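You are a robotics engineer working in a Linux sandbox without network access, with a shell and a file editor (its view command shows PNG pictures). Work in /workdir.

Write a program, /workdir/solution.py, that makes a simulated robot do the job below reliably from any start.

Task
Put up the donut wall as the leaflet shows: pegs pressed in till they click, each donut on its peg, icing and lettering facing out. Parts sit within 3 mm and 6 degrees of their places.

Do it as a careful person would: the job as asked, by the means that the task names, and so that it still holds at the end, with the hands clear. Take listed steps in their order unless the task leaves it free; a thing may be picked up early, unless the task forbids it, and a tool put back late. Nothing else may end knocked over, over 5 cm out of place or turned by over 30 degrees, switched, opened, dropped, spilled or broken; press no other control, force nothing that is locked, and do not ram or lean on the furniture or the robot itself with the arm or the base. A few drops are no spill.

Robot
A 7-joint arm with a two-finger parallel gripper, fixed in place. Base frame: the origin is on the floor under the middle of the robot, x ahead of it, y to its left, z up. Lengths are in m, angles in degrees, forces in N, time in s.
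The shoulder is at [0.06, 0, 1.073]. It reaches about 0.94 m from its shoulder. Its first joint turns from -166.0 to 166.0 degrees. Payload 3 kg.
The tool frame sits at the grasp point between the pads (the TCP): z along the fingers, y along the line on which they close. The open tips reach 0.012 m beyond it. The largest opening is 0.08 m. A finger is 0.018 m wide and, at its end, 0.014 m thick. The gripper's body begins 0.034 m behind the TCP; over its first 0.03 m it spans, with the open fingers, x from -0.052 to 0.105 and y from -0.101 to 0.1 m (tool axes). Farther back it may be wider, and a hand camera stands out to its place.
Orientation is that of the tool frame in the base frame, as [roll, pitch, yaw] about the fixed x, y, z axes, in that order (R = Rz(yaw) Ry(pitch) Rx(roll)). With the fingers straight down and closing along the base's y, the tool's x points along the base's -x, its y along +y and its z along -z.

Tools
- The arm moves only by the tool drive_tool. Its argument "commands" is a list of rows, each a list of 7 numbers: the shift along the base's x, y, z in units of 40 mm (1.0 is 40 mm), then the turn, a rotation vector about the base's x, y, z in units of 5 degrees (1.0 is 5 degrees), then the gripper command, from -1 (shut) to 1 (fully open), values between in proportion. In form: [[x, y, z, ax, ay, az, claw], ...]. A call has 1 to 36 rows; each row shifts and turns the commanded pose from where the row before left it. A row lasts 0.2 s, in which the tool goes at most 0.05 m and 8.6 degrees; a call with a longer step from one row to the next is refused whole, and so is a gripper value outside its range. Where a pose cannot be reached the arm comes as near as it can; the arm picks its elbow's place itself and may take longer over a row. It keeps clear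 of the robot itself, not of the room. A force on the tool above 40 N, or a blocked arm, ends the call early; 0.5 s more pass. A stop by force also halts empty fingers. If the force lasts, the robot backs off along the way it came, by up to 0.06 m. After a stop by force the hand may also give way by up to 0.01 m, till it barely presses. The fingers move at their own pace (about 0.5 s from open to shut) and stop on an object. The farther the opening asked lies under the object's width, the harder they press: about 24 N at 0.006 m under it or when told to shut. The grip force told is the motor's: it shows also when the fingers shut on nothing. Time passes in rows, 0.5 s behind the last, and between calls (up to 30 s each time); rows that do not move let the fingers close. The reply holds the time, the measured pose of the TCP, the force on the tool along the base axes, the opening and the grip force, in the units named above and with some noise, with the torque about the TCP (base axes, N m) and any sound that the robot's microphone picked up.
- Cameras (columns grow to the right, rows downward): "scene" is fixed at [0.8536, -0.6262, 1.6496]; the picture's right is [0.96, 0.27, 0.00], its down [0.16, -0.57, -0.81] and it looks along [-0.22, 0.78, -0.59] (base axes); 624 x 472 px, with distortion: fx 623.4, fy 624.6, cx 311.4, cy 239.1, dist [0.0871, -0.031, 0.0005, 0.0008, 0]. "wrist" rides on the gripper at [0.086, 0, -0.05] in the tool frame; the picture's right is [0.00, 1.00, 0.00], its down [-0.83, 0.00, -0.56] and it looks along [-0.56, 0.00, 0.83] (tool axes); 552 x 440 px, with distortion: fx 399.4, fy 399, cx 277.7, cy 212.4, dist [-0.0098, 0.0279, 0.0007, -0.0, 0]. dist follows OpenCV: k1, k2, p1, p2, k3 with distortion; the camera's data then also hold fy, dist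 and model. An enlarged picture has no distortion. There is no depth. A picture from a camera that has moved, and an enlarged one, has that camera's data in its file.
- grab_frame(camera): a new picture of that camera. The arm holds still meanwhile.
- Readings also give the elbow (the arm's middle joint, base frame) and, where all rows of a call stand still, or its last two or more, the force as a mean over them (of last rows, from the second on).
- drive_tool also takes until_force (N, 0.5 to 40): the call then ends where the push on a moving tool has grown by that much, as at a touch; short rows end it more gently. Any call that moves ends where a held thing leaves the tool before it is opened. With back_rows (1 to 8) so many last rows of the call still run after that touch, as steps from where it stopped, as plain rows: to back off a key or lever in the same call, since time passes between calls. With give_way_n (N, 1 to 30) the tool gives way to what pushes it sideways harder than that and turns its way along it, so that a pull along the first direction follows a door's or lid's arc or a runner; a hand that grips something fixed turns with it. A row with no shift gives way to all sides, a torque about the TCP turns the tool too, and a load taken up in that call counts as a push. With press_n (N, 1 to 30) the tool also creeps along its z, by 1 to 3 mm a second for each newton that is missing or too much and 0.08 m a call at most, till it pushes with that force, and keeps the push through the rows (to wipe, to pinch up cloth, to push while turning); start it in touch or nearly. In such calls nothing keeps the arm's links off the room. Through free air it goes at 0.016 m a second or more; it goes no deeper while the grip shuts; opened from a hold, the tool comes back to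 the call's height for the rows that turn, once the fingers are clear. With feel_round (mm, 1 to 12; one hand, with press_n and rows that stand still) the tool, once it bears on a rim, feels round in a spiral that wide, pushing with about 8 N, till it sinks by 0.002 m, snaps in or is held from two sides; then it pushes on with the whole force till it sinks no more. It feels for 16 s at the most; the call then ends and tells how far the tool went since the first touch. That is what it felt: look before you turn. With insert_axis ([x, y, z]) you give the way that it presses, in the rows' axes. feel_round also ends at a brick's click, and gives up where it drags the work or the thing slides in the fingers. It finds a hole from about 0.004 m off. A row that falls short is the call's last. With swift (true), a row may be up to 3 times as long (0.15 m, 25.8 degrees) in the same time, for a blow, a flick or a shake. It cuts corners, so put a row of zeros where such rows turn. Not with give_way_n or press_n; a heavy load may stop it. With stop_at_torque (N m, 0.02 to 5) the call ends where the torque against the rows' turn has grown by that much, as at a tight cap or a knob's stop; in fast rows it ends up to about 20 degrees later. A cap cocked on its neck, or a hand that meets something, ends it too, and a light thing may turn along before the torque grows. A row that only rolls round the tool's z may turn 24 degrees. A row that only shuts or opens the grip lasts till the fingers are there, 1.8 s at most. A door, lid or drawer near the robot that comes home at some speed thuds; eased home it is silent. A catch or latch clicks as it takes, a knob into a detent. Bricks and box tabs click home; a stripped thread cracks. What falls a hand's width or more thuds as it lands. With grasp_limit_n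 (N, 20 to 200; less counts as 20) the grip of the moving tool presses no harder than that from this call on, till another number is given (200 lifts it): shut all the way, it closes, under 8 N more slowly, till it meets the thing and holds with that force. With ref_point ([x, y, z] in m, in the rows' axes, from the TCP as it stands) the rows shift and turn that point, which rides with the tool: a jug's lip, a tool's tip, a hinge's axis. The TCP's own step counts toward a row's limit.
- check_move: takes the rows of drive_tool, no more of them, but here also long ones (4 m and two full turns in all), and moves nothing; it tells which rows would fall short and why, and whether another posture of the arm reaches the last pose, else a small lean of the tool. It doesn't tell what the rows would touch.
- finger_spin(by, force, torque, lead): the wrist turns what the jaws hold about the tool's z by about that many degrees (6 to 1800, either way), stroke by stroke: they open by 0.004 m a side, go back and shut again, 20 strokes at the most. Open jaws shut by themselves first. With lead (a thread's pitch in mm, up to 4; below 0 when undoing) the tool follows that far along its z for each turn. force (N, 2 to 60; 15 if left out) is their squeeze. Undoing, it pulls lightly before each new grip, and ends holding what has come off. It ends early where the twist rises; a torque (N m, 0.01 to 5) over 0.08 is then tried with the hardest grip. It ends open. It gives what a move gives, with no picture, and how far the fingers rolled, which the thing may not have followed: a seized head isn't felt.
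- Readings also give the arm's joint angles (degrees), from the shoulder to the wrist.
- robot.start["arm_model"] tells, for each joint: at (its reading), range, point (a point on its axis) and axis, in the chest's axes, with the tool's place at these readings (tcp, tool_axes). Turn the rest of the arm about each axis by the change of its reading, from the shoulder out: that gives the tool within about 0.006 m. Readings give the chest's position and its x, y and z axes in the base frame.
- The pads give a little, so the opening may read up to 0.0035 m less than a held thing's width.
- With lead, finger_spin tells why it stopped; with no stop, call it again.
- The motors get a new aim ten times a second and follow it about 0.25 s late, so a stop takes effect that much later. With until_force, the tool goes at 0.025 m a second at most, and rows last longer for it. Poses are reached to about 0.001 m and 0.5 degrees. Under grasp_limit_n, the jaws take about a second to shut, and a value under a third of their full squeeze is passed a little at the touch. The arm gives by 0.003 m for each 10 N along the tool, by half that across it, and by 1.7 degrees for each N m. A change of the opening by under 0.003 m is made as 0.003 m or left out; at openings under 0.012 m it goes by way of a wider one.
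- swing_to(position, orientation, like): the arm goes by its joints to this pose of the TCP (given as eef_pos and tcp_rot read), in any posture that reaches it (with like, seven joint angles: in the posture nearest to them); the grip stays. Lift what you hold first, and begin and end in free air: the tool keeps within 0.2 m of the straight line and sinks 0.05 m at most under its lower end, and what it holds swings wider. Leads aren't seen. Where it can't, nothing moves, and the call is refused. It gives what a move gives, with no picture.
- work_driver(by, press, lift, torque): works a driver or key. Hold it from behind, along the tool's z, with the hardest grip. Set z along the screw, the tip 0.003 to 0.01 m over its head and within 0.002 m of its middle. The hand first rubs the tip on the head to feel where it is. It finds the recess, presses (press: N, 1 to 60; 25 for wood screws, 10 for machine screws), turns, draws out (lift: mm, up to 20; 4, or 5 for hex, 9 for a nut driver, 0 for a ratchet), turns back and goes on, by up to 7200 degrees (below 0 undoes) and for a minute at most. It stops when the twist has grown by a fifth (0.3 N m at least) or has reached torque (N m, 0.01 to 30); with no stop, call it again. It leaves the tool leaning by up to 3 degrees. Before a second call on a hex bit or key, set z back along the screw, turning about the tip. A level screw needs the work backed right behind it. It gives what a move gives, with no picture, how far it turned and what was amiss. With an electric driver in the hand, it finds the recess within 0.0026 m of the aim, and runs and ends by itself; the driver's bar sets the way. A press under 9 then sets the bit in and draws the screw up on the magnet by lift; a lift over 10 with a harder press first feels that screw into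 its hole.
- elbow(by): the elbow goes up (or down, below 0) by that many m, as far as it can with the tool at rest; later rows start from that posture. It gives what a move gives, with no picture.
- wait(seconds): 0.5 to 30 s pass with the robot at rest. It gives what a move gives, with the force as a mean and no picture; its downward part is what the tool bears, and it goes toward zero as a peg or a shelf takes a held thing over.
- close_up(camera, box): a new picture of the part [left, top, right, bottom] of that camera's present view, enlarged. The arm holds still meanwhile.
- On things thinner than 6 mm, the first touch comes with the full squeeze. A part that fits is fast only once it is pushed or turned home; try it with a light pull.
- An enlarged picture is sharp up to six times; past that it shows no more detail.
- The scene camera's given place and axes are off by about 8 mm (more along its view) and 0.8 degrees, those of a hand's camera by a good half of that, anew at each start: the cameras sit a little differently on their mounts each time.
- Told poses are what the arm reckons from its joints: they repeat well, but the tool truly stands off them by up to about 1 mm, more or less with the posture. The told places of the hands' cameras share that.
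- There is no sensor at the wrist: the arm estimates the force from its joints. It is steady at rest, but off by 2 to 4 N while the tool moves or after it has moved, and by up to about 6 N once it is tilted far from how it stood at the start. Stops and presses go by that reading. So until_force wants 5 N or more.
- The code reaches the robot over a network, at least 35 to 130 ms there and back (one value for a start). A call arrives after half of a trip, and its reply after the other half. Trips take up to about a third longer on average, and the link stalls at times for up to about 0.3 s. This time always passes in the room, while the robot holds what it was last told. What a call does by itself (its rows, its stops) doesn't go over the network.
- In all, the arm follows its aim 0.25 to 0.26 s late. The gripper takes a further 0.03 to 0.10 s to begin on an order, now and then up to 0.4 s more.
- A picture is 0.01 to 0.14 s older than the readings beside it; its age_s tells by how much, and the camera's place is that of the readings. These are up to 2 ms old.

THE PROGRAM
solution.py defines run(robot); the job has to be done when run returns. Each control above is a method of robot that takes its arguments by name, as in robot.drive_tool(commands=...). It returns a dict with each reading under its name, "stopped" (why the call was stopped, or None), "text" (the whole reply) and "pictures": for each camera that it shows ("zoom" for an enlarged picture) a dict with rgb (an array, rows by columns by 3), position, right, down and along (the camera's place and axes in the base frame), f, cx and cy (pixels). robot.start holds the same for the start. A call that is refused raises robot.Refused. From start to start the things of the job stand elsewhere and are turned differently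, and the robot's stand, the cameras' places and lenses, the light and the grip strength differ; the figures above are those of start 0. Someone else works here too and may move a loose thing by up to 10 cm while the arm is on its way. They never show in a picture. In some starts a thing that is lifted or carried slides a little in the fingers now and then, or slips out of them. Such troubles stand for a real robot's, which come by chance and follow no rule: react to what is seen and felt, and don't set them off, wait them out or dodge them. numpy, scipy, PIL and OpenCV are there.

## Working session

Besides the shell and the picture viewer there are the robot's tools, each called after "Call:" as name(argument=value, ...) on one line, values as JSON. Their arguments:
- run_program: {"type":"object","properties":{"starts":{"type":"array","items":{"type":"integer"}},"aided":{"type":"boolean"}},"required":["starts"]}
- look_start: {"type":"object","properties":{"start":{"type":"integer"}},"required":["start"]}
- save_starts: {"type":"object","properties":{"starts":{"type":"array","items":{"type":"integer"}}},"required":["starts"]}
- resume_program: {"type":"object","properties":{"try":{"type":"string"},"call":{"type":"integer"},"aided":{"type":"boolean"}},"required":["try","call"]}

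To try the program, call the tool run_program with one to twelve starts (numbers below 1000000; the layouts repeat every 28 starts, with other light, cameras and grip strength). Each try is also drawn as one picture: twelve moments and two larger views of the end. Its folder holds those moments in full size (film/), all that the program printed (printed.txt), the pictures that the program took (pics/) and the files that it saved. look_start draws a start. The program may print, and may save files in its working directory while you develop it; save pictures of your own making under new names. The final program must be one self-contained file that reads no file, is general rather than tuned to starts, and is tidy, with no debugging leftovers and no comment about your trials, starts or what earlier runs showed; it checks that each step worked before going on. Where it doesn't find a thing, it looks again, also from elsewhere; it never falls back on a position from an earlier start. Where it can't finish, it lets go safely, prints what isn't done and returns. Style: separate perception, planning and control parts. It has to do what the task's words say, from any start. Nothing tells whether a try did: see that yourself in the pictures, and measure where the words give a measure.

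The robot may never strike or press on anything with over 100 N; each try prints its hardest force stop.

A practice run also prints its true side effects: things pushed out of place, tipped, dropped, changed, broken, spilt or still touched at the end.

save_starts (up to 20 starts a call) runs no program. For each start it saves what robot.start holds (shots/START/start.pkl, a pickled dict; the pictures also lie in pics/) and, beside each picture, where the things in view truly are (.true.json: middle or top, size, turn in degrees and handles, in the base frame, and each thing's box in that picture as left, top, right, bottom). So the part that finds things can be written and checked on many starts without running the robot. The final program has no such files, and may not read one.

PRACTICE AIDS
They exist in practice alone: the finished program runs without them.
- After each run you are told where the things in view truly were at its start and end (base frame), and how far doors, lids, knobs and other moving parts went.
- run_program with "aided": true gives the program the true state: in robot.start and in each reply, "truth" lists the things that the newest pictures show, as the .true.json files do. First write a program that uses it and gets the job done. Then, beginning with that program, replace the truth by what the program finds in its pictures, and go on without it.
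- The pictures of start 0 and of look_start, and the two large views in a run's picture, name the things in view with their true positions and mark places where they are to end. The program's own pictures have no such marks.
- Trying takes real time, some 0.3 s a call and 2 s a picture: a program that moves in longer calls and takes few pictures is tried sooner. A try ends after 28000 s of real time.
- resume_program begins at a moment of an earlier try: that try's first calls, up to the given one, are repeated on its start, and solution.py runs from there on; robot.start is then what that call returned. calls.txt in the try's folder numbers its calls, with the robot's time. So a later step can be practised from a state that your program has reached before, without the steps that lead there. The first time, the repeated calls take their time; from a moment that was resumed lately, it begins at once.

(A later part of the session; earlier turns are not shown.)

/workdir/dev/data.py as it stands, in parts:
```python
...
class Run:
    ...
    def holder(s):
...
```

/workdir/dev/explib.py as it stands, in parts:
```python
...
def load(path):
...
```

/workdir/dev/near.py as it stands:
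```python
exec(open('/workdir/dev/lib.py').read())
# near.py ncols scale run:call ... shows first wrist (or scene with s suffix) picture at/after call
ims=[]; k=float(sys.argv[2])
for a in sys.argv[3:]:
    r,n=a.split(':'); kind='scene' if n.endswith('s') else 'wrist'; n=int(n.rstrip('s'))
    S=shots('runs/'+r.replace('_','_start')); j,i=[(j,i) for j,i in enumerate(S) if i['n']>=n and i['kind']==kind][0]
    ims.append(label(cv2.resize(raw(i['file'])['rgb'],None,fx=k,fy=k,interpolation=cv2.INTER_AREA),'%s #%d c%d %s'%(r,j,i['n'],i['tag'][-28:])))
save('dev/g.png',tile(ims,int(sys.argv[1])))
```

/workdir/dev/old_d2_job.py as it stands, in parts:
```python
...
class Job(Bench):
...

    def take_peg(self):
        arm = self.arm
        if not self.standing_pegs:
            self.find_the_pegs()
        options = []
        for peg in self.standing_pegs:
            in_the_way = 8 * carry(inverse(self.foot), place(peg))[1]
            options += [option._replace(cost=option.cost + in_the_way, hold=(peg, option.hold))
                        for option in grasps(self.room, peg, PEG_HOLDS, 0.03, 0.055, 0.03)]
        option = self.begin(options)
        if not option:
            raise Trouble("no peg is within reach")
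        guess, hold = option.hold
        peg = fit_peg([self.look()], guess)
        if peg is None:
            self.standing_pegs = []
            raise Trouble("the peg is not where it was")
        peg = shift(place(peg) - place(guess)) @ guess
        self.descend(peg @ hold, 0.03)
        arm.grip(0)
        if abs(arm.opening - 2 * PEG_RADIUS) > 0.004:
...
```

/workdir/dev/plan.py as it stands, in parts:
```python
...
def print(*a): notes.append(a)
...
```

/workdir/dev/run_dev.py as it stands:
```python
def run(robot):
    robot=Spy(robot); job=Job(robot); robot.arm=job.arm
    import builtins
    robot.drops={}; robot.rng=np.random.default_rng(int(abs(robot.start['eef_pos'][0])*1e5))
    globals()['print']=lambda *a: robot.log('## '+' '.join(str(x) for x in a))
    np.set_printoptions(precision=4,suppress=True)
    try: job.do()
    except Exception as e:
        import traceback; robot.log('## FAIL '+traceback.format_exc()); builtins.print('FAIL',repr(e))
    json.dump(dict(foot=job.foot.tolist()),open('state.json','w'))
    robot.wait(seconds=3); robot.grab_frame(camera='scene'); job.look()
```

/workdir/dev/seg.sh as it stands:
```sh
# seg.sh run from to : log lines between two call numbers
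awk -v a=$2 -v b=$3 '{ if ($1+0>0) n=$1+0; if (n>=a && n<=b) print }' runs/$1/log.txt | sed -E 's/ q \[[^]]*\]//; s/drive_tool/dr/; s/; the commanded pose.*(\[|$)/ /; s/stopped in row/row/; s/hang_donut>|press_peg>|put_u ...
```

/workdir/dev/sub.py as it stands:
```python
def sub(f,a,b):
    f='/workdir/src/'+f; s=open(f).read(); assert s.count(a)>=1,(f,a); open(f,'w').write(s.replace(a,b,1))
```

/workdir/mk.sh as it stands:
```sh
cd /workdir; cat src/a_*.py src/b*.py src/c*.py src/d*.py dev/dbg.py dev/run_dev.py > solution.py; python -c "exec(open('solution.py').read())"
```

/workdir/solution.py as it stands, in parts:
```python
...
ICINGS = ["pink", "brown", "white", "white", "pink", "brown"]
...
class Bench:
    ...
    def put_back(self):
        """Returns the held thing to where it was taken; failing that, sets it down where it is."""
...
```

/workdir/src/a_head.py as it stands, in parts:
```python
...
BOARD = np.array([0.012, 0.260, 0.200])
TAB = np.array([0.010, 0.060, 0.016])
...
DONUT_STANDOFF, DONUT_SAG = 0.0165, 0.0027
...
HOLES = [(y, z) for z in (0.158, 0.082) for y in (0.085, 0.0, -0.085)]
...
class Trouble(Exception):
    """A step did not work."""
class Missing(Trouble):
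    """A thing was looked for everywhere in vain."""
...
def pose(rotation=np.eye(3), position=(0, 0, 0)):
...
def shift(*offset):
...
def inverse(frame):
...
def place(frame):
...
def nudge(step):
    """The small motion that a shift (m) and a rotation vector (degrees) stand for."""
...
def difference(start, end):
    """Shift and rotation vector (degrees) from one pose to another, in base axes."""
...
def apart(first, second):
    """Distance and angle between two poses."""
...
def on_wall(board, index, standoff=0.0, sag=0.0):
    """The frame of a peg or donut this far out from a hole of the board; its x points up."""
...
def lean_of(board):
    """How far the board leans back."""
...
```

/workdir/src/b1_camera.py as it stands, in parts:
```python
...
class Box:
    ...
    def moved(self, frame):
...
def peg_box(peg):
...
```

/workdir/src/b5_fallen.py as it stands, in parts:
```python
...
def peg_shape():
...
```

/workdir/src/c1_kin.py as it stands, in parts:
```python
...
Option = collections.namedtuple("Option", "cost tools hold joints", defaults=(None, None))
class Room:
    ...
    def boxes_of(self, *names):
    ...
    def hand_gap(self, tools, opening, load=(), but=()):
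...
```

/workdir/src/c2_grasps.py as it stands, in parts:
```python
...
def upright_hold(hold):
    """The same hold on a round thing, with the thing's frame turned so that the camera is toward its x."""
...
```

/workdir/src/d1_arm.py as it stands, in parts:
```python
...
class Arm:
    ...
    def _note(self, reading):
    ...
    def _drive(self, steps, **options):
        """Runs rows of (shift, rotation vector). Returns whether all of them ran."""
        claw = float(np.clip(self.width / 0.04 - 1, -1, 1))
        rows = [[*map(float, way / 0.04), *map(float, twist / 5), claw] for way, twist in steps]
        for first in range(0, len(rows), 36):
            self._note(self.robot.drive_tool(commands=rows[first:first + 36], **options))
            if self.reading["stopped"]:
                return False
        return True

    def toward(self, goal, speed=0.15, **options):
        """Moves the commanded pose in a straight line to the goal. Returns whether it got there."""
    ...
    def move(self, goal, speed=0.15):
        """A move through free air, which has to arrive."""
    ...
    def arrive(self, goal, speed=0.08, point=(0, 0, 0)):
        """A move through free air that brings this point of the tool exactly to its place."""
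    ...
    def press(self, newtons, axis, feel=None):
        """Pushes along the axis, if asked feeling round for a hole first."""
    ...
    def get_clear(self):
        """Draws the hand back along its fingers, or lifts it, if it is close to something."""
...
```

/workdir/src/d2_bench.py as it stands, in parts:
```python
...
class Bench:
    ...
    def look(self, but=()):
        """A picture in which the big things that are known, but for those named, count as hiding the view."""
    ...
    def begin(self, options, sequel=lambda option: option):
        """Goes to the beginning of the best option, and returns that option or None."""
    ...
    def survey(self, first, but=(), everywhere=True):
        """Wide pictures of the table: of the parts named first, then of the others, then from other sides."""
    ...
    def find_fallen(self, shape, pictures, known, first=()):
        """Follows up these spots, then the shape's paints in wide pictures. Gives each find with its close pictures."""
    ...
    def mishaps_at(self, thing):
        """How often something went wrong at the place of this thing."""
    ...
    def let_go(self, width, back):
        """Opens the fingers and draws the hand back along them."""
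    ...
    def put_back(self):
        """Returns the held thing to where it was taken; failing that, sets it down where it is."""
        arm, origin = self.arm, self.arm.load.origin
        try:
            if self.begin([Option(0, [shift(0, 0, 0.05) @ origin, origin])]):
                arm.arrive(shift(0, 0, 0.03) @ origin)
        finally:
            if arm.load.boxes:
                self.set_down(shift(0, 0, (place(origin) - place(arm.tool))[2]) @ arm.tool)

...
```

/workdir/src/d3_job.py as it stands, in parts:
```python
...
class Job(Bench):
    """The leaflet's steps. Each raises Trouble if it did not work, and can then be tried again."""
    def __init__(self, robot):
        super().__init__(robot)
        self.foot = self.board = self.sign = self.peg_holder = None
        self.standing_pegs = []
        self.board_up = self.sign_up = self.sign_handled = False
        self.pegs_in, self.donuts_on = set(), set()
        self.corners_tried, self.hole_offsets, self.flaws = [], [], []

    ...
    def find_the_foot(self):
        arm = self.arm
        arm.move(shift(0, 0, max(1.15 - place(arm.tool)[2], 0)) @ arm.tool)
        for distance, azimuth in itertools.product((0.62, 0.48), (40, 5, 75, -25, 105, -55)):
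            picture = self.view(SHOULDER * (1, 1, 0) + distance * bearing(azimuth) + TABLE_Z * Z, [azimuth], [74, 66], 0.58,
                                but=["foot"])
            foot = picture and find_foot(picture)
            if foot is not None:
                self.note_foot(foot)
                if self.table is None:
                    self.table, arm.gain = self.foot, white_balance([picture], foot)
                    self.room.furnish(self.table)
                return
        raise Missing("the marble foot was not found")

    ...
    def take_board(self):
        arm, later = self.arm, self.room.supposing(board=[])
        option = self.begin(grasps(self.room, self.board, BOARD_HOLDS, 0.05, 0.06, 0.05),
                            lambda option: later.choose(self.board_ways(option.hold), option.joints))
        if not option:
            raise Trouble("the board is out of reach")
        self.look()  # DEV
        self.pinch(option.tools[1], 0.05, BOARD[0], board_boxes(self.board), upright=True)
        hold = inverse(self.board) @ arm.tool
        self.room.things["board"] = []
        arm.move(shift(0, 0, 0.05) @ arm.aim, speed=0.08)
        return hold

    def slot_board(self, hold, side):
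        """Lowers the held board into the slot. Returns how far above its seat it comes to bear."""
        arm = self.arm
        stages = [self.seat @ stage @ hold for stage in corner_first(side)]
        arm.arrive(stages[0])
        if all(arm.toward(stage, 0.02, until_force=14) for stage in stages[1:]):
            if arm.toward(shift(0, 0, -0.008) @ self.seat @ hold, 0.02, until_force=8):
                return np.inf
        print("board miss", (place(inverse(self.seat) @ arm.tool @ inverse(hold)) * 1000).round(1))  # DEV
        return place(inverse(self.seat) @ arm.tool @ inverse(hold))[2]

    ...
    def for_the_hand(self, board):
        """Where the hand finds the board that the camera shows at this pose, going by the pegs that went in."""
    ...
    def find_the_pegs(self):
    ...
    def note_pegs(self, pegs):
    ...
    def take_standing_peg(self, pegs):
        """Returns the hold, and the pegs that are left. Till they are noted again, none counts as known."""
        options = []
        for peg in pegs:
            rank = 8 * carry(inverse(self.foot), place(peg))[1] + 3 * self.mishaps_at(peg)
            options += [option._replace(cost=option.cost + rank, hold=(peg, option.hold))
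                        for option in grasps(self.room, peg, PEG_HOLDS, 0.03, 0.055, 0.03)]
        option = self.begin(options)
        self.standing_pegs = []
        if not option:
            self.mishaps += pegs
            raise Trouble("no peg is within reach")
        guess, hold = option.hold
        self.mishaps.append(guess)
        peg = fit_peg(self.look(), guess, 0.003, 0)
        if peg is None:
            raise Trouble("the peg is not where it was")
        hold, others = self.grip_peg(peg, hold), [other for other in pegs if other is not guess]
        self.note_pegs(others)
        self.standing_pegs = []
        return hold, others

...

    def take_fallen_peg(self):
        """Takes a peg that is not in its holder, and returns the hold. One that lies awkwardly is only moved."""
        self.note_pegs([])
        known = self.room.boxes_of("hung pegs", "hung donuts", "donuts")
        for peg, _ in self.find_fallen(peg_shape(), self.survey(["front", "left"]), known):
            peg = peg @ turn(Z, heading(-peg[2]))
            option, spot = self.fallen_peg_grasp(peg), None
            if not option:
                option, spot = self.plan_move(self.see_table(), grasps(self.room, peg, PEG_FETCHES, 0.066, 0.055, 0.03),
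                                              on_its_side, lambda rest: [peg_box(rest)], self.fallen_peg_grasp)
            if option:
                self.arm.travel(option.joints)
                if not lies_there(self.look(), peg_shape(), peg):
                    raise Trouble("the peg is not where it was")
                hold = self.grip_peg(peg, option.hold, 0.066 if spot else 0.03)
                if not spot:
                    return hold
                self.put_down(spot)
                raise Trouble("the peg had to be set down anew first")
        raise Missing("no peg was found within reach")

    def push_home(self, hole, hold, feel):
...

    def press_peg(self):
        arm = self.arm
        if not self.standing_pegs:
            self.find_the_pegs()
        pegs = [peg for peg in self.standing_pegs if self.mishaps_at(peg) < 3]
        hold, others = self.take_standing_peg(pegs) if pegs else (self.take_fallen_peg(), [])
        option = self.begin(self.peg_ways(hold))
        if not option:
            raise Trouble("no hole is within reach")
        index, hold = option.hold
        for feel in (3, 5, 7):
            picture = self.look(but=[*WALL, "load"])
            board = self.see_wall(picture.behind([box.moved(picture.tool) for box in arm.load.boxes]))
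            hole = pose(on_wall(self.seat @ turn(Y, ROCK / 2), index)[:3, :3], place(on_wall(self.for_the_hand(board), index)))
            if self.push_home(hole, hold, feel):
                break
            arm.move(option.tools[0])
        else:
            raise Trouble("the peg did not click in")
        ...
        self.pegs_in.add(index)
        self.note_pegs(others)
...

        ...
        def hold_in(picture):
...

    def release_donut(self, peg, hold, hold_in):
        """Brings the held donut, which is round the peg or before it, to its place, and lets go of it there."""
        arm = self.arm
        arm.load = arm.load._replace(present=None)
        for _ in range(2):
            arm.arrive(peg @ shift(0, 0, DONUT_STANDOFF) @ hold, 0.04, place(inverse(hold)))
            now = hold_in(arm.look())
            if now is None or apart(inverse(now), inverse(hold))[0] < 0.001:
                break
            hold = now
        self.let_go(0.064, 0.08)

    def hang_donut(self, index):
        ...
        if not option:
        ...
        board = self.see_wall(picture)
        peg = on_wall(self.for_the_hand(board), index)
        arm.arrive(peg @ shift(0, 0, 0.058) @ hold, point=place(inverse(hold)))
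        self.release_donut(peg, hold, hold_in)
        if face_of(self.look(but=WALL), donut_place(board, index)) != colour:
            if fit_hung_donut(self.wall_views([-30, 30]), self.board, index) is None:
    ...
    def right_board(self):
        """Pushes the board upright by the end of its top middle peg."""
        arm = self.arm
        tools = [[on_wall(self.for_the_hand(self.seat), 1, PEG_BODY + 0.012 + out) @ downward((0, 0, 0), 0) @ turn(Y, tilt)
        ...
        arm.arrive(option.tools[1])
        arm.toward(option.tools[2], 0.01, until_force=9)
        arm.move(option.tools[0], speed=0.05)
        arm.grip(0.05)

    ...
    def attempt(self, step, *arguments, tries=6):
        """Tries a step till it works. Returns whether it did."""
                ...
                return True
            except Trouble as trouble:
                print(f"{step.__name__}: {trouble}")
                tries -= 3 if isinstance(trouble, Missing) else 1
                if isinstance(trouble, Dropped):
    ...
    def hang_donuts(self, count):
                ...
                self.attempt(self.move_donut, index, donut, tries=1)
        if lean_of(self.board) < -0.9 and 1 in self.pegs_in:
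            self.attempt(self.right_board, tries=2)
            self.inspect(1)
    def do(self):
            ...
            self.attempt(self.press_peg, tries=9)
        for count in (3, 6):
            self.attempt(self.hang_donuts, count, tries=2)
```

View /workdir/dev/g.png

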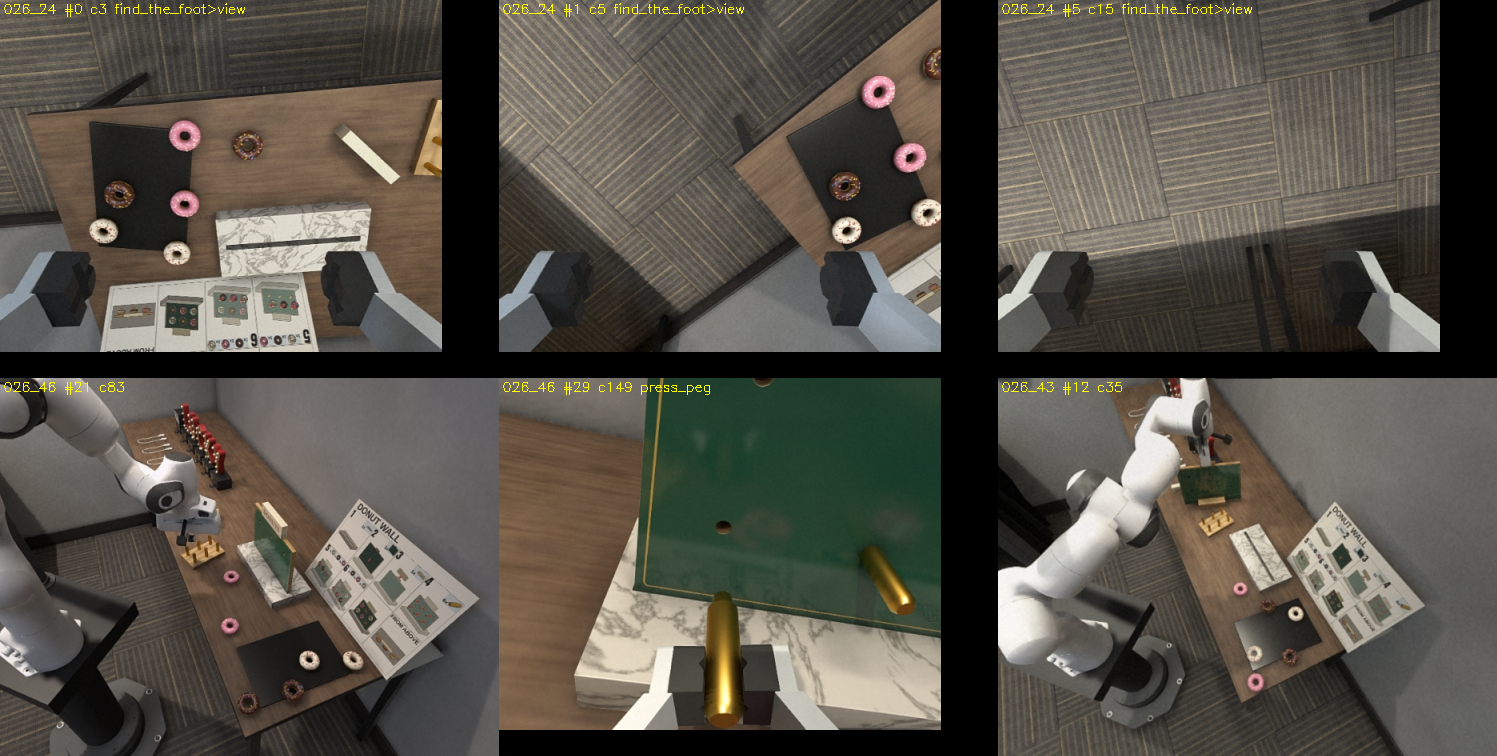

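```bash
cd /workdir && for s in 43 50 25 27; do n=$(tail -1 runs/026_start$s/log.txt | cut -d' ' -f1); echo == $s $n; grep -n "grasp_limit_n': 200} t .* op 0.000" runs/026_start$s/log.txt | tail -1 | cut -d: -f1 | while read k; do sed -n "$((k-1)),$((k+7))p" runs/026_start$s/log.txt | sed -E 's/ q \[[^]]*\]//; s/drive_tool/dr/' | cut -c1-170; done; done; grep -n "def shows_peg" -A14 src/b3_small.py; python dev/near.py 3 0.8 026_46:86 026_43:522 026_43:35
```

```text
== 43 1316
1299 swing_to  t 2320 p [0.4089, 0.4544, 0.9095] F [0.4, 0.1, 4.1] op 0.0642 g 0.0  
1300 dr {'grasp_limit_n': 200} t 2322 p [0.4089, 0.4544, 0.9097] F [-0.1, 0.4, 4.1] op 0.0000 g 19.9  
1301 dr  t 2324 p [0.4332, 0.4801, 0.9097] F [-1.4, -0.5, 1.1] op 0.0000 g 19.7  
1302 dr  t 2324 p [0.4345, 0.4804, 0.9098] F [-1.6, -0.3, 1.1] op 0.0000 g 20.0  
1303 dr  t 2325 p [0.4348, 0.4793, 0.9096] F [-1.5, 0.3, 1.2] op 0.0000 g 19.4  
1304 dr {'until_force': 9} t 2328 p [0.4447, 0.4906, 0.9093] F [-2.5, -0.4, 0.4] op 0.0000 g 19.3  
1305 dr  t 2331 p [0.4091, 0.4539, 0.9097] F [0.4, 0.8, 0.8] op 0.0000 g 19.2  
1306 dr {'grasp_limit_n': 200} t 2332 p [0.4091, 0.454, 0.9096] F [0.5, 0.8, 0.8] op 0.0498 g 0.0  
1307 swing_to  t 2335 p [0.2663, 0.4894, 1.033] F [-0.9, 1.2, 1.2] op 0.0498 g 0.1  
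== 50 452
437 swing_to  t 658 p [0.7102, -0.1646, 0.9087] F [1.1, -0.8, -1.4] op 0.0643 g 0.1  
438 dr {'grasp_limit_n': 200} t 660 p [0.7102, -0.1645, 0.9084] F [1.4, -1.6, -0.6] op 0.0000 g 27.6  
439 dr  t 661 p [0.7463, -0.1647, 0.9083] F [0.7, -1.5, -1.4] op 0.0000 g 27.2  
440 dr {'until_force': 9} t 664 p [0.7618, -0.1643, 0.9088] F [0.5, -0.9, -2.0] op 0.0000 g 27.4  
441 dr  t 667 p [0.7101, -0.1644, 0.9085] F [3.1, -0.8, -1.4] op 0.0000 g 27.2  
442 dr {'grasp_limit_n': 200} t 668 p [0.7102, -0.1644, 0.9086] F [3.0, -0.8, -1.4] op 0.0496 g 0.0  
443 swing_to  t 671 p [0.6775, -0.0354, 1.0067] F [2.6, -0.1, -1.0] op 0.0496 g 0.1  
444 swing_to  t 673 p [0.6852, -0.0981, 1.0767] F [1.1, -1.4, -0.9] op 0.0496 g 0.1  
445 PIC #90 inspect>wall_views>view
== 25 566
551 swing_to  t 842 p [0.478, 0.3842, 0.9068] F [-4.5, 0.7, -2.0] op 0.0644 g 0.1  
552 dr {'grasp_limit_n': 200} t 844 p [0.4781, 0.3842, 0.907] F [-4.5, 0.7, -2.0] op 0.0000 g 17.0  
553 dr  t 846 p [0.5039, 0.4097, 0.9069] F [-3.7, 1.2, -3.6] op 0.0000 g 17.6  
554 dr {'until_force': 9} t 848 p [0.5155, 0.421, 0.9073] F [-2.9, -0.4, -1.5] op 0.0000 g 17.6  
555 dr  t 851 p [0.4788, 0.3837, 0.9071] F [-2.7, 1.5, -2.1] op 0.0000 g 17.5  
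556 dr {'grasp_limit_n': 200} t 852 p [0.4789, 0.3837, 0.9072] F [-2.6, 1.5, -2.0] op 0.0496 g 0.1  
557 swing_to  t 855 p [0.3922, 0.4325, 0.9755] F [-1.2, 2.4, -0.3] op 0.0496 g 0.2  
558 swing_to  t 857 p [0.4139, 0.4131, 1.0766] F [-0.1, 0.6, 1.0] op 0.0496 g 0.0  
559 PIC #111 inspect>wall_views>view
== 27 620
413 swing_to  t 599 p [0.5134, 0.4225, 0.9065] F [-1.0, 0.2, 0.3] op 0.0640 g 0.1  
414 dr {'grasp_limit_n': 200} t 600 p [0.5133, 0.4225, 0.9066] F [-1.0, 0.1, 0.2] op 0.0000 g 22.1  
415 dr  t 602 p [0.5387, 0.4474, 0.9066] F [-2.5, -0.4, 0.0] op 0.0000 g 21.6  
416 dr {'until_force': 9} t 605 p [0.5499, 0.4592, 0.9074] F [-2.4, -0.9, 0.6] op 0.0000 g 21.9  
417 dr  t 608 p [0.5138, 0.4226, 0.9073] F [-0.4, 0.1, -0.3] op 0.0000 g 21.7  
418 dr {'grasp_limit_n': 200} t 609 p [0.5138, 0.4227, 0.9073] F [-0.3, 0.1, -0.4] op 0.0499 g 0.0  
419 swing_to  t 611 p [0.4824, 0.446, 1.1442] F [-1.0, 0.6, -0.3] op 0.0499 g 0.1  
420 swing_to  t 614 p [0.4489, 0.4521, 1.0764] F [-1.0, 1.6, 0.4] op 0.0499 g 0.0  
421 PIC #77 inspect>wall_views>view
26:def shows_peg(picture, peg):
27-    """Whether there is brass along the peg's axis; None if that is hidden."""
28-    _, warm, gold = picture.tones_at(carry(peg, grid([-0.002, 0.002], [-0.002, 0.002], np.linspace(0.012, 0.038, 9))))
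29-    return bool(np.mean(is_brass(warm, gold)) > 0.5) if len(warm) > 12 else None
30-
31-
32-def find_peg_holder(picture):
33-    """The block of pale wood in which pegs stand, or None."""
34-    centre = ground(picture, TABLE_Z + PEG_HOLDER[2])
35-    cell = 0.002 if picture.scale(place(centre)) > 1200 else 0.003
36-    plan = Plan(picture, centre, 150 * cell, cell)
37-    wood = (plan.gold > 5) & (plan.warm > 7) & (plan.light > 12) | plan.glare
38-
39-    def score(mean):
40-        inside = np.min([mean(0, (0, i * 0.038), (0, j * 0.064)) for i in (-1, 1) for j in (-1, 1)], 0)
```

View /workdir/dev/g.png

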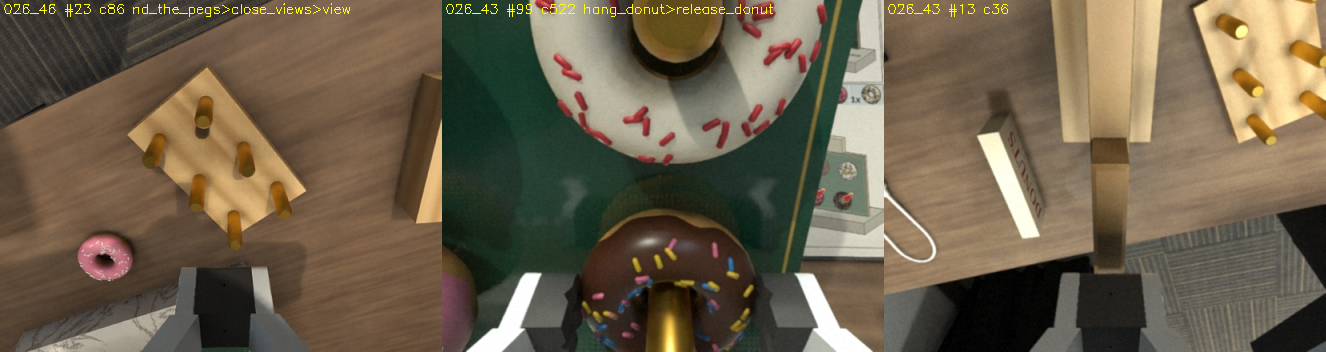

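```bash
cd /workdir && sh dev/seg.sh 026_start43 46 135 150 | grep -v "swing_to\|PIC" | cut -c1-150 | head -90; sh dev/seg.sh 026_start45 36 50 150 | grep -v "swing_to"; grep -h "board miss" runs/026*/log.txt
```

```text
50 dr  t 68 p [0.4727, 0.5257, 0.9858] F [-0.5, 0.4, -5.1] op 0.0120 g 24.9  
51 dr  t 69 p [0.4734, 0.5246, 0.9856] F [-0.9, 1.1, -5.6] op 0.0120 g 25.1  
52 dr {'until_force': 14} t 71 p [0.4731, 0.5253, 0.9708] F [1.1, -0.3, -2.3] op 0.0120 g 25.0  
53 dr {'until_force': 14} t 73 p [0.4794, 0.5312, 0.9683] F [-0.3, -0.5, -6.3] op 0.0120 g 24.9  
54 dr {'until_force': 14} t 75 p [0.484, 0.5358, 0.9671] F [0.7, 0.9, -5.9] op 0.0120 g 25.1  
55 dr {'until_force': 14} t 76 p [0.4841, 0.5351, 0.9634] F [2.6, 0.4, -3.3] op 0.0120 g 24.9  
56 dr {'until_force': 14} t 78 p [0.4714, 0.5473, 0.9625] F [2.3, 0.4, -5.2] op 0.0120 g 25.2  
57 dr {'until_force': 14} t 81 p [0.4822, 0.5368, 0.9529] F [-3.8, 4.8, 0.7] op 0.0122 g 24.7  
58 dr {'until_force': 14} t 82 p [0.4837, 0.5362, 0.9482] F [-2.6, 3.8, 2.6] op 0.0122 g 25.3  
59 dr {'until_force': 8} t 83 p [0.4841, 0.5355, 0.9484] F [0.0, 1.2, -2.4] op 0.0122 g 24.9 row 4: the force on the tool changed by as much as was as
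## board miss [ 0.   2.6 10.7]
60 dr  t 85 p [0.4848, 0.5342, 0.9978] F [0.0, -1.3, -4.7] op 0.0120 g 24.7  
## board: the board did not go into the slot
64 dr  t 91 p [0.1856, 0.7607, 0.9679] F [0.5, 1.7, -5.1] op 0.0120 g 25.5  
65 dr {'until_force': 6} t 93 p [0.1858, 0.7608, 0.9448] F [0.0, 2.2, -4.2] op 0.0120 g 25.0 row 7: the force on the tool changed by as much as was as
66 dr {'grasp_limit_n': 200} t 95 p [0.1858, 0.7608, 0.9437] F [0.1, 2.2, -2.1] op 0.0339 g 0.0  
67 dr  t 96 p [0.1861, 0.7605, 1.0039] F [1.1, 0.3, -2.3] op 0.0339 g 0.1  
## board seen [-28.3 368.7   0. ] [ 0.   0.  75.2]
72 dr  t 104 p [0.2011, 0.7694, 0.9681] F [0.8, 0.8, -0.7] op 0.0499 g 0.1  
73 dr {'until_force': 8} t 106 p [0.2017, 0.7697, 0.9377] F [0.4, 1.0, -0.5] op 0.0499 g 0.1  
74 dr  t 106 p [0.2015, 0.7697, 0.9378] F [0.4, 1.0, -0.5] op 0.0499 g 0.1  
75 dr {'grasp_limit_n': 200} t 108 p [0.2014, 0.7698, 0.9379] F [0.2, 1.3, -1.0] op 0.0120 g 25.5  
76 dr  t 110 p [0.2015, 0.7698, 0.9879] F [-1.5, 0.1, -6.2] op 0.0099 g 24.7  
81 dr  t 116 p [0.4773, 0.5225, 0.9928] F [1.0, 5.2, 6.4] op 0.0099 g 24.5  
82 dr  t 116 p [0.477, 0.5228, 0.9925] F [-0.7, 8.5, 11.5] op 0.0099 g 25.5  
83 dr  t 117 p [0.4781, 0.5219, 0.9884] F [-0.9, 9.9, 12.4] op 0.0099 g 24.8  
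84 dr {'until_force': 14} t 119 p [0.4782, 0.523, 0.9828] F [1.7, 3.3, -4.4] op 0.0099 g 25.0 row 6: the force on the tool changed by as much as was a
## board miss [-1.  15.1 46. ]
85 dr  t 122 p [0.4786, 0.5224, 1.0321] F [1.1, 1.8, -6.2] op 0.0099 g 25.2  
## board: the board did not go into the slot
88 dr  t 127 p [0.2041, 0.7702, 0.9868] F [5.4, 0.9, 23.4] op 0.0099 g 24.8  
89 dr {'until_force': 6} t 128 p [0.2054, 0.7698, 0.9864] F [0.4, -0.5, -2.2] op 0.0099 g 24.5 row 3: the force on the tool changed by as much as was 
90 dr {'grasp_limit_n': 200} t 130 p [0.2046, 0.7714, 0.9859] F [1.0, -1.4, -1.2] op 0.0318 g 0.0  
91 dr  t 131 p [0.2048, 0.7706, 1.0459] F [1.0, -1.3, -2.2] op 0.0318 g 0.1  
## board seen [-40.  367.8   0. ] [ 0.   0.  72.6]
96 dr  t 136 p [0.1806, 0.7533, 0.9714] F [0.5, -1.4, -0.8] op 0.0499 g 0.0  
97 dr {'until_force': 8} t 139 p [0.1941, 0.7611, 0.946] F [0.7, -0.8, -0.1] op 0.0499 g 0.2  
98 dr  t 139 p [0.1939, 0.7611, 0.9464] F [0.8, -0.8, 0.1] op 0.0499 g 0.1  
99 dr {'grasp_limit_n': 200} t 140 p [0.1937, 0.7614, 0.9465] F [0.0, 0.3, -0.2] op 0.0120 g 24.5  
100 dr  t 142 p [0.1941, 0.7606, 0.9962] F [0.8, 0.1, -6.1] op 0.0118 g 24.9  
104 dr  t 148 p [0.4728, 0.5261, 0.9948] F [1.0, 0.4, -5.6] op 0.0118 g 24.9  
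105 dr  t 149 p [0.4733, 0.5246, 0.9947] F [1.1, 0.2, -5.6] op 0.0118 g 25.3  
106 dr  t 150 p [0.4733, 0.5256, 0.9949] F [1.2, 0.0, -5.8] op 0.0118 g 25.4  
107 dr {'until_force': 14} t 152 p [0.4728, 0.5254, 0.9788] F [4.0, -0.9, -1.5] op 0.0118 g 25.0  
108 dr {'until_force': 14} t 154 p [0.479, 0.5314, 0.9763] F [0.2, -1.4, -6.9] op 0.0118 g 25.5  
109 dr {'until_force': 14} t 156 p [0.4833, 0.5363, 0.9764] F [1.6, -0.7, -5.6] op 0.0118 g 25.2  
110 dr {'until_force': 14} t 157 p [0.4841, 0.5363, 0.9717] F [0.9, -0.5, -3.9] op 0.0118 g 25.2  
111 dr {'until_force': 14} t 159 p [0.4713, 0.5487, 0.9713] F [0.8, 0.2, -2.4] op 0.0118 g 25.0  
112 dr {'until_force': 14} t 161 p [0.4831, 0.5366, 0.9598] F [0.1, 1.0, -5.5] op 0.0118 g 24.9  
113 dr {'until_force': 14} t 162 p [0.4861, 0.5342, 0.9534] F [0.5, -1.0, -4.7] op 0.0120 g 24.6  
114 dr {'until_force': 8} t 164 p [0.4852, 0.5347, 0.9469] F [0.5, 0.0, -3.9] op 0.0120 g 25.4 row 6: the force on the tool changed by as much as was 
## board miss [0.5 1.9 0.4]
115 dr {'grasp_limit_n': 200} t 165 p [0.4853, 0.5347, 0.947] F [1.4, -0.3, -1.6] op 0.0499 g 0.1  
116 dr  t 167 p [0.4635, 0.5566, 0.9982] F [1.4, -0.3, -2.7] op 0.0499 g 0.1  
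## board seen [ 2.1 -0.8 -2.7] [-0.3 -0.4  0.1]
125 dr  t 179 p [0.0369, 0.7879, 0.8034] F [0.8, -1.1, -1.8] op 0.0499 g 0.0  
126 dr {'until_force': 8} t 181 p [0.037, 0.7885, 0.773] F [0.6, -0.4, 0.0] op 0.0499 g 0.0  
127 dr  t 182 p [0.0369, 0.7885, 0.773] F [0.5, -0.5, 0.2] op 0.0499 g 0.1  
128 dr {'grasp_limit_n': 200} t 183 p [0.0369, 0.7886, 0.7731] F [0.4, -0.6, 0.2] op 0.0200 g 24.8  
129 dr  t 185 p [0.0375, 0.7883, 0.8227] F [2.1, 0.5, -1.8] op 0.0200 g 25.1  
133 dr  t 190 p [0.486, 0.5334, 1.0022] F [2.4, 0.2, -1.7] op 0.0200 g 25.2  
134 dr {'until_force': 7} t 192 p [0.4857, 0.5344, 0.9956] F [0.5, 1.0, -3.1] op 0.0200 g 24.7 row 6: the force on the tool changed by as much as was 
## sign miss [-0.2  1.1 14.5]
135 dr {'press_n': 8, 'feel_round': 3} t 211 p [0.4853, 0.5367, 0.9807] F [1.6, -1.5, 5.0] op 0.0200 g 25.5  ['the tool went since the first touch: [0
## sign miss [-0.6  3.4 -0.4]
37 PIC #15 board>see_board>view
## board seen [ 36.  428.2   0. ] [  0.    0.  110.1]
39 PIC #16 board>take_board
40 dr  t 54 p [0.4208, 0.6502, 0.9682] F [-1.4, -0.4, 1.5] op 0.0500 g 0.0  
41 dr {'until_force': 8} t 56 p [0.4207, 0.6505, 0.938] F [0.3, -1.1, 1.8] op 0.0500 g 0.0  
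42 dr  t 57 p [0.4207, 0.6505, 0.9382] F [0.3, -1.1, 1.7] op 0.0500 g 0.0  
43 dr {'grasp_limit_n': 200} t 58 p [0.4206, 0.6505, 0.9382] F [0.3, -1.0, 1.8] op 0.0119 g 21.0  
44 dr  t 60 p [0.421, 0.6503, 0.9876] F [-0.2, -1.4, -2.6] op 0.0119 g 21.1  
47 PIC #17 board
48 dr  t 65 p [0.6897, 0.31, 0.9865] F [-1.0, -1.9, -2.5] op 0.0119 g 21.0  
49 dr {'until_force': 14} t 67 p [0.6888, 0.3131, 0.9772] F [-0.1, -1.2, -0.9] op 0.0119 g 21.3 row 8: the force on the tool changed by as much as was
## board miss [-2.6 16.3 40. ]
50 dr  t 69 p [0.6886, 0.3133, 1.0266] F [-0.3, -0.8, -2.8] op 0.0100 g 21.1  
## board: the board did not go into the slot
## board miss [ 0.5 -0.3  0.3]
## board miss [-0.3 -0.4  1.2]
## board miss [0.2 0.2 0.2]
## board miss [ 0.2 -0.1  0.1]
## board miss [-0.1  0.7  0.7]
## board miss [ 0.   2.6 10.7]
## board miss [-1.  15.1 46. ]
## board miss [0.5 1.9 0.4]
## board miss [-2.6 16.3 40. ]
## board miss [0.  0.3 0.4]
## board miss [0.2 1.8 0.9]
## board miss [-0.6 -0.5 -0.3]
## board miss [0.8 0.9 0.1]
## board miss [-0.1 -0.5  2. ]
```

```bash
cd /workdir && cat > /tmp/e.py <<'E'
exec(open('dev/sub.py').read())
# A foot search
sub('d3_job.py','''        for distance, azimuth in itertools.product((0.62, 0.48), (40, 5, 75, -25, 105, -55)):
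''','''        for azimuth, distance in [*itertools.product((40, 5, 65, -20, 22), (0.62, 0.76)),
                                  *itertools.product((40, 5, 75, -25, 105, -55), (0.48,))]:
''')
# board
sub('d3_job.py','''        arm.move(shift(0, 0, 0.05) @ arm.aim, speed=0.08)
        return hold

    def slot_board''','''        arm.move(shift(0, 0, 0.05) @ arm.aim, speed=0.08)
        if arm.opening < (BOARD[0] + TAB[0]) / 2:
            raise Trouble("the board has slid down in the fingers")
        return hold

    def slot_board''')
sub('d3_job.py','''        arm.arrive(stages[0])
        if all(arm.toward(stage, 0.02, until_force=14) for stage in stages[1:]):
''','''        if all(arm.toward(stage, 0.02, until_force=14) for stage in stages):
''')
sub('d2_bench.py','''            if self.begin([Option(0, [shift(0, 0, 0.05) @ origin, origin])]):
                arm.arrive(shift(0, 0, 0.03) @ origin)
''','''            if np.linalg.norm((place(arm.tool) - place(origin))[:2]) > 0.003:
                option = self.begin([Option(cost, [shift(0, 0, rise) @ origin, origin]) for cost, rise in ((0, 0.08), (2, 0.05))])
                if option:
                    arm.arrive(shift(0, 0, -0.005) @ option.tools[0])
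''')
# pegs
sub('d3_job.py','''        self.standing_pegs = []
        self.board_up''','''        self.standing_pegs, self.pegs_lost = [], 0
        self.board_up''')
sub('d3_job.py','''        """Returns the hold, and the pegs that are left. Till they are noted again, none counts as known."""
        options = []
''','''        """Returns the hold, and the pegs that are left. Till they are noted again, none counts as known."""
        options, everyone = [], self.standing_pegs
''')
sub('d3_job.py','''[other for other in pegs if other is not guess]''','''[other for other in everyone if other is not guess]''')
sub('d3_job.py','''    def take_fallen_peg(self):
        """Takes a peg that is not in its holder, and returns the hold. One that lies awkwardly is only moved."""
        self.note_pegs([])
        known = self.room.boxes_of("hung pegs", "hung donuts", "donuts")
        for peg, _ in self.find_fallen(peg_shape(), self.survey(["front", "left"]), known):
''','''    def take_fallen_peg(self, others):
        """Takes a peg that is none of these, and returns the hold. One that lies awkwardly is only moved."""
        self.note_pegs(others)
        self.standing_pegs = []
        known = self.room.boxes_of("hung pegs", "hung donuts", "donuts") + [peg_box(other) for other in others]
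        for peg, _ in self.find_fallen(peg_shape(), self.survey(["front", "left"]), known):
''')
sub('d3_job.py','''        raise Missing("no peg was found within reach")
''','''        self.pegs_lost = len(HOLES) - len(self.pegs_in) - len(others)
        raise Missing("no peg was found within reach")
''')
sub('d3_job.py','''    def press_peg(self):
        arm = self.arm
        if not self.standing_pegs:
            self.find_the_pegs()
        pegs = [peg for peg in self.standing_pegs if self.mishaps_at(peg) < 3]
        hold, others = self.take_standing_peg(pegs) if pegs else (self.take_fallen_peg(), [])
''','''    def take_peg(self):
        """Returns the hold, and the pegs left in the holder. A fallen peg comes first, since it may be in the way."""
        if not self.standing_pegs:
            self.find_the_pegs()
        pegs = [peg for peg in self.standing_pegs if self.mishaps_at(peg) < 3]
        if pegs and len(pegs) + len(self.pegs_in) + self.pegs_lost >= len(HOLES):
            return self.take_standing_peg(pegs)
        return self.take_fallen_peg(pegs), pegs

    def press_peg(self):
        arm = self.arm
        hold, others = self.take_peg()
''')
# donuts
sub('d3_job.py','''    def release_donut(self, peg, hold, hold_in):
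        """Brings the held donut, which is round the peg or before it, to its place, and lets go of it there."""
        arm = self.arm
        arm.load = arm.load._replace(present=None)
        for _ in range(2):
            arm.arrive(peg @ shift(0, 0, DONUT_STANDOFF) @ hold, 0.04, place(inverse(hold)))
            now = hold_in(arm.look())
            if now is None or apart(inverse(now), inverse(hold))[0] < 0.001:
                break
            hold = now
        self.let_go(0.064, 0.08)
''','''    def allowing_for(self, peg, hold, slid_hold):
        """The hold to go by once the donut has slid: its shift, and as much of its turn as leaves the hand room at the peg."""
        twist = difference(inverse(hold), inverse(slid_hold))[1]
        holds = [inverse(nudge([*place(inverse(slid_hold)), *share * twist]) @ pose(hold[:3, :3].T)) for share in (1, 0.7, 0.4, 0)]
        gaps = self.room.hand_gap([peg @ shift(0, 0, DONUT_STANDOFF) @ other for other in holds], 0.055, but=["hung donuts"])
        return holds[np.argmax(np.minimum(gaps, 0.002))]

    def release_donut(self, peg, hold, hold_in):
        """Brings the held donut, which is round the peg or before it, to its place, and lets go of it there."""
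        arm = self.arm
        arm.load = arm.load._replace(present=None)
        with contextlib.suppress(Trouble):
            for _ in range(2):
                arm.arrive(peg @ shift(0, 0, DONUT_STANDOFF) @ hold, 0.04, place(inverse(hold)))
                now = hold_in(arm.look())
                if now is None or apart(inverse(now), inverse(hold))[0] < 0.001:
                    break
                hold = self.allowing_for(peg, hold, now)
        self.let_go(0.064, 0.08)
''')
sub('d3_job.py','''        peg = on_wall(self.for_the_hand(board), index)
        arm.arrive(peg @ shift(0, 0, 0.058) @ hold, point=place(inverse(hold)))
''','''        peg = on_wall(self.for_the_hand(board), index)
        hold = self.allowing_for(peg, upright_hold(option.hold), hold)
        arm.arrive(peg @ shift(0, 0, 0.058) @ hold, point=place(inverse(hold)))
''')
sub('d3_job.py','''        """Pushes the board upright by the end of its top middle peg."""
''','''        """Pushes the board back by the end of its top middle peg; let go, it settles upright against the slot's front."""
''')
sub('d3_job.py','''        arm.toward(option.tools[2], 0.01, until_force=9)
''','''        arm.toward(option.tools[2], 0.01, until_force=9)
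        arm.press(6, self.foot[:3, 0])
''')
sub('d3_job.py','''        if lean_of(self.board) < -0.9 and 1 in self.pegs_in:
''','''        if lean_of(self.board) < -0.65 and 1 in self.pegs_in:
''')
sub('../dev/run_dev.py','''json.dump(dict(foot=job.foot.tolist())''','''json.dump(dict(foot=job.foot is not None and job.foot.tolist())''')
E
python /tmp/e.py; sh mk.sh; grep -n "def slid" -A32 src/b3_small.py; grep -h "## slid" runs/026*/log.txt | awk '{gsub(/[\[\]]/," "); a=$5<0?-$5:$5; if (a>5 || $3*$3>9 || $4*$4>9) print}' | head -30
```

```text
## slid    2.3  -2.9 -24.6  0.2
## slid  -5.6  0.4 -0.6  0.76
## slid  -7.3  1.9  1.6  0.7
## slid  -6.7  0.8 -3.   0.7
## slid    1.1  -3.1 -12.   0.73
## slid   1.3 -5.  -6.4  0.21
## slid   2.7  3.3 -5.   0.2
## slid   0.1 -0.4  9.2  0.8
## slid  -0.4 -3.1 -0.6  0.96
## slid   3.2 -0.8 -3.8  0.54
## slid   3.1 -0.1 -1.   0.57
## slid  -1.3 -7.7 11.4  0.58
## slid  -2.9 -7.2 18.4  0.52
## slid   -2.6   4.6 -12.6  0.44
## slid  -8.5 -0.8 15.4  0.49
## slid   2.8 -6.8 -3.4  0.35
## slid   0.7 -6.5 14.2  0.25
## slid    5.6   0.5 -23.4  0.26
## slid  -3.4 -1.4 -0.6  0.98
```

```bash
cd /workdir && cat > /tmp/e.py <<'E'
exec(open('dev/sub.py').read())
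sub('d1_arm.py','''            self._note(self.robot.drive_tool(commands=rows[first:first + 36], **options))
''','''            try:
                reading = self.robot.drive_tool(commands=rows[first:first + 36], **options)
            except self.robot.Refused as refusal:
                self.aim = self.tool
                raise Trouble(f"a move was refused: {refusal}") from refusal
            self._note(reading)
''')
sub('d3_job.py','''            except Trouble as trouble:
                print(f"{step.__name__}: {trouble}")
''','''            except (Trouble, ArithmeticError, LookupError, ValueError, cv2.error) as trouble:
                print(f"{step.__name__.replace('_', ' ')}: {trouble}")
                if not isinstance(trouble, Trouble): import traceback; print("FAIL", traceback.format_exc())  # DEV
''')
sub('d3_job.py','''        for count in (3, 6):
            self.attempt(self.hang_donuts, count, tries=2)
''','''        for count in (3, 6):
            self.attempt(self.hang_donuts, count, tries=2)

    def stand_clear(self):
        """Sets down whatever is still held, and takes the hand away from it."""
        with contextlib.suppress(Trouble):
            if self.arm.load.boxes:
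                self.put_back()
        with contextlib.suppress(Trouble):
            self.arm.get_clear()

    def undone(self):
        """What is missing from the wall, or amiss on it."""
        holes = range(len(HOLES))
        return (["the board is not in the foot"] * (not self.board_up) + ["the sign is not on its tab"] * (not self.sign_up)
                + [f"peg {index + 1} is not in" for index in holes if index not in self.pegs_in]
                + [f"donut {index + 1} ({ICINGS[index]}) is not hung" for index in holes if index not in self.donuts_on] + self.flaws)


def run(robot):
    job = Job(robot)
    try:
        job.do()
    finally:
        job.stand_clear()
        print("Not done: " + "; ".join(job.undone()) if job.undone() else "The donut wall is up.")
''')
sub('../dev/run_dev.py','''    json.dump(dict(foot''','''    job.stand_clear(); print('END: ',job.undone())
    json.dump(dict(foot''')
E
python /tmp/e.py; sh mk.sh; cat > mkfinal.sh <<'E'
cd /workdir; cat src/a_*.py src/b*.py src/c*.py src/d*.py | grep -v '# DEV$' > solution.py; python -c "exec(open('solution.py').read())"
E
tail -12 solution.py
```

```text
def run(robot):
    robot=Spy(robot); job=Job(robot); robot.arm=job.arm
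    import builtins
    robot.drops={}; robot.rng=np.random.default_rng(int(abs(robot.start['eef_pos'][0])*1e5))
    globals()['print']=lambda *a: robot.log('## '+' '.join(str(x) for x in a))
    np.set_printoptions(precision=4,suppress=True)
    try: job.do()
    except Exception as e:
        import traceback; robot.log('## FAIL '+traceback.format_exc()); builtins.print('FAIL',repr(e))
    job.stand_clear(); print('END: ',job.undone())
    json.dump(dict(foot=job.foot is not None and job.foot.tolist()),open('state.json','w'))
    robot.wait(seconds=3); robot.grab_frame(camera='scene'); job.look()
```

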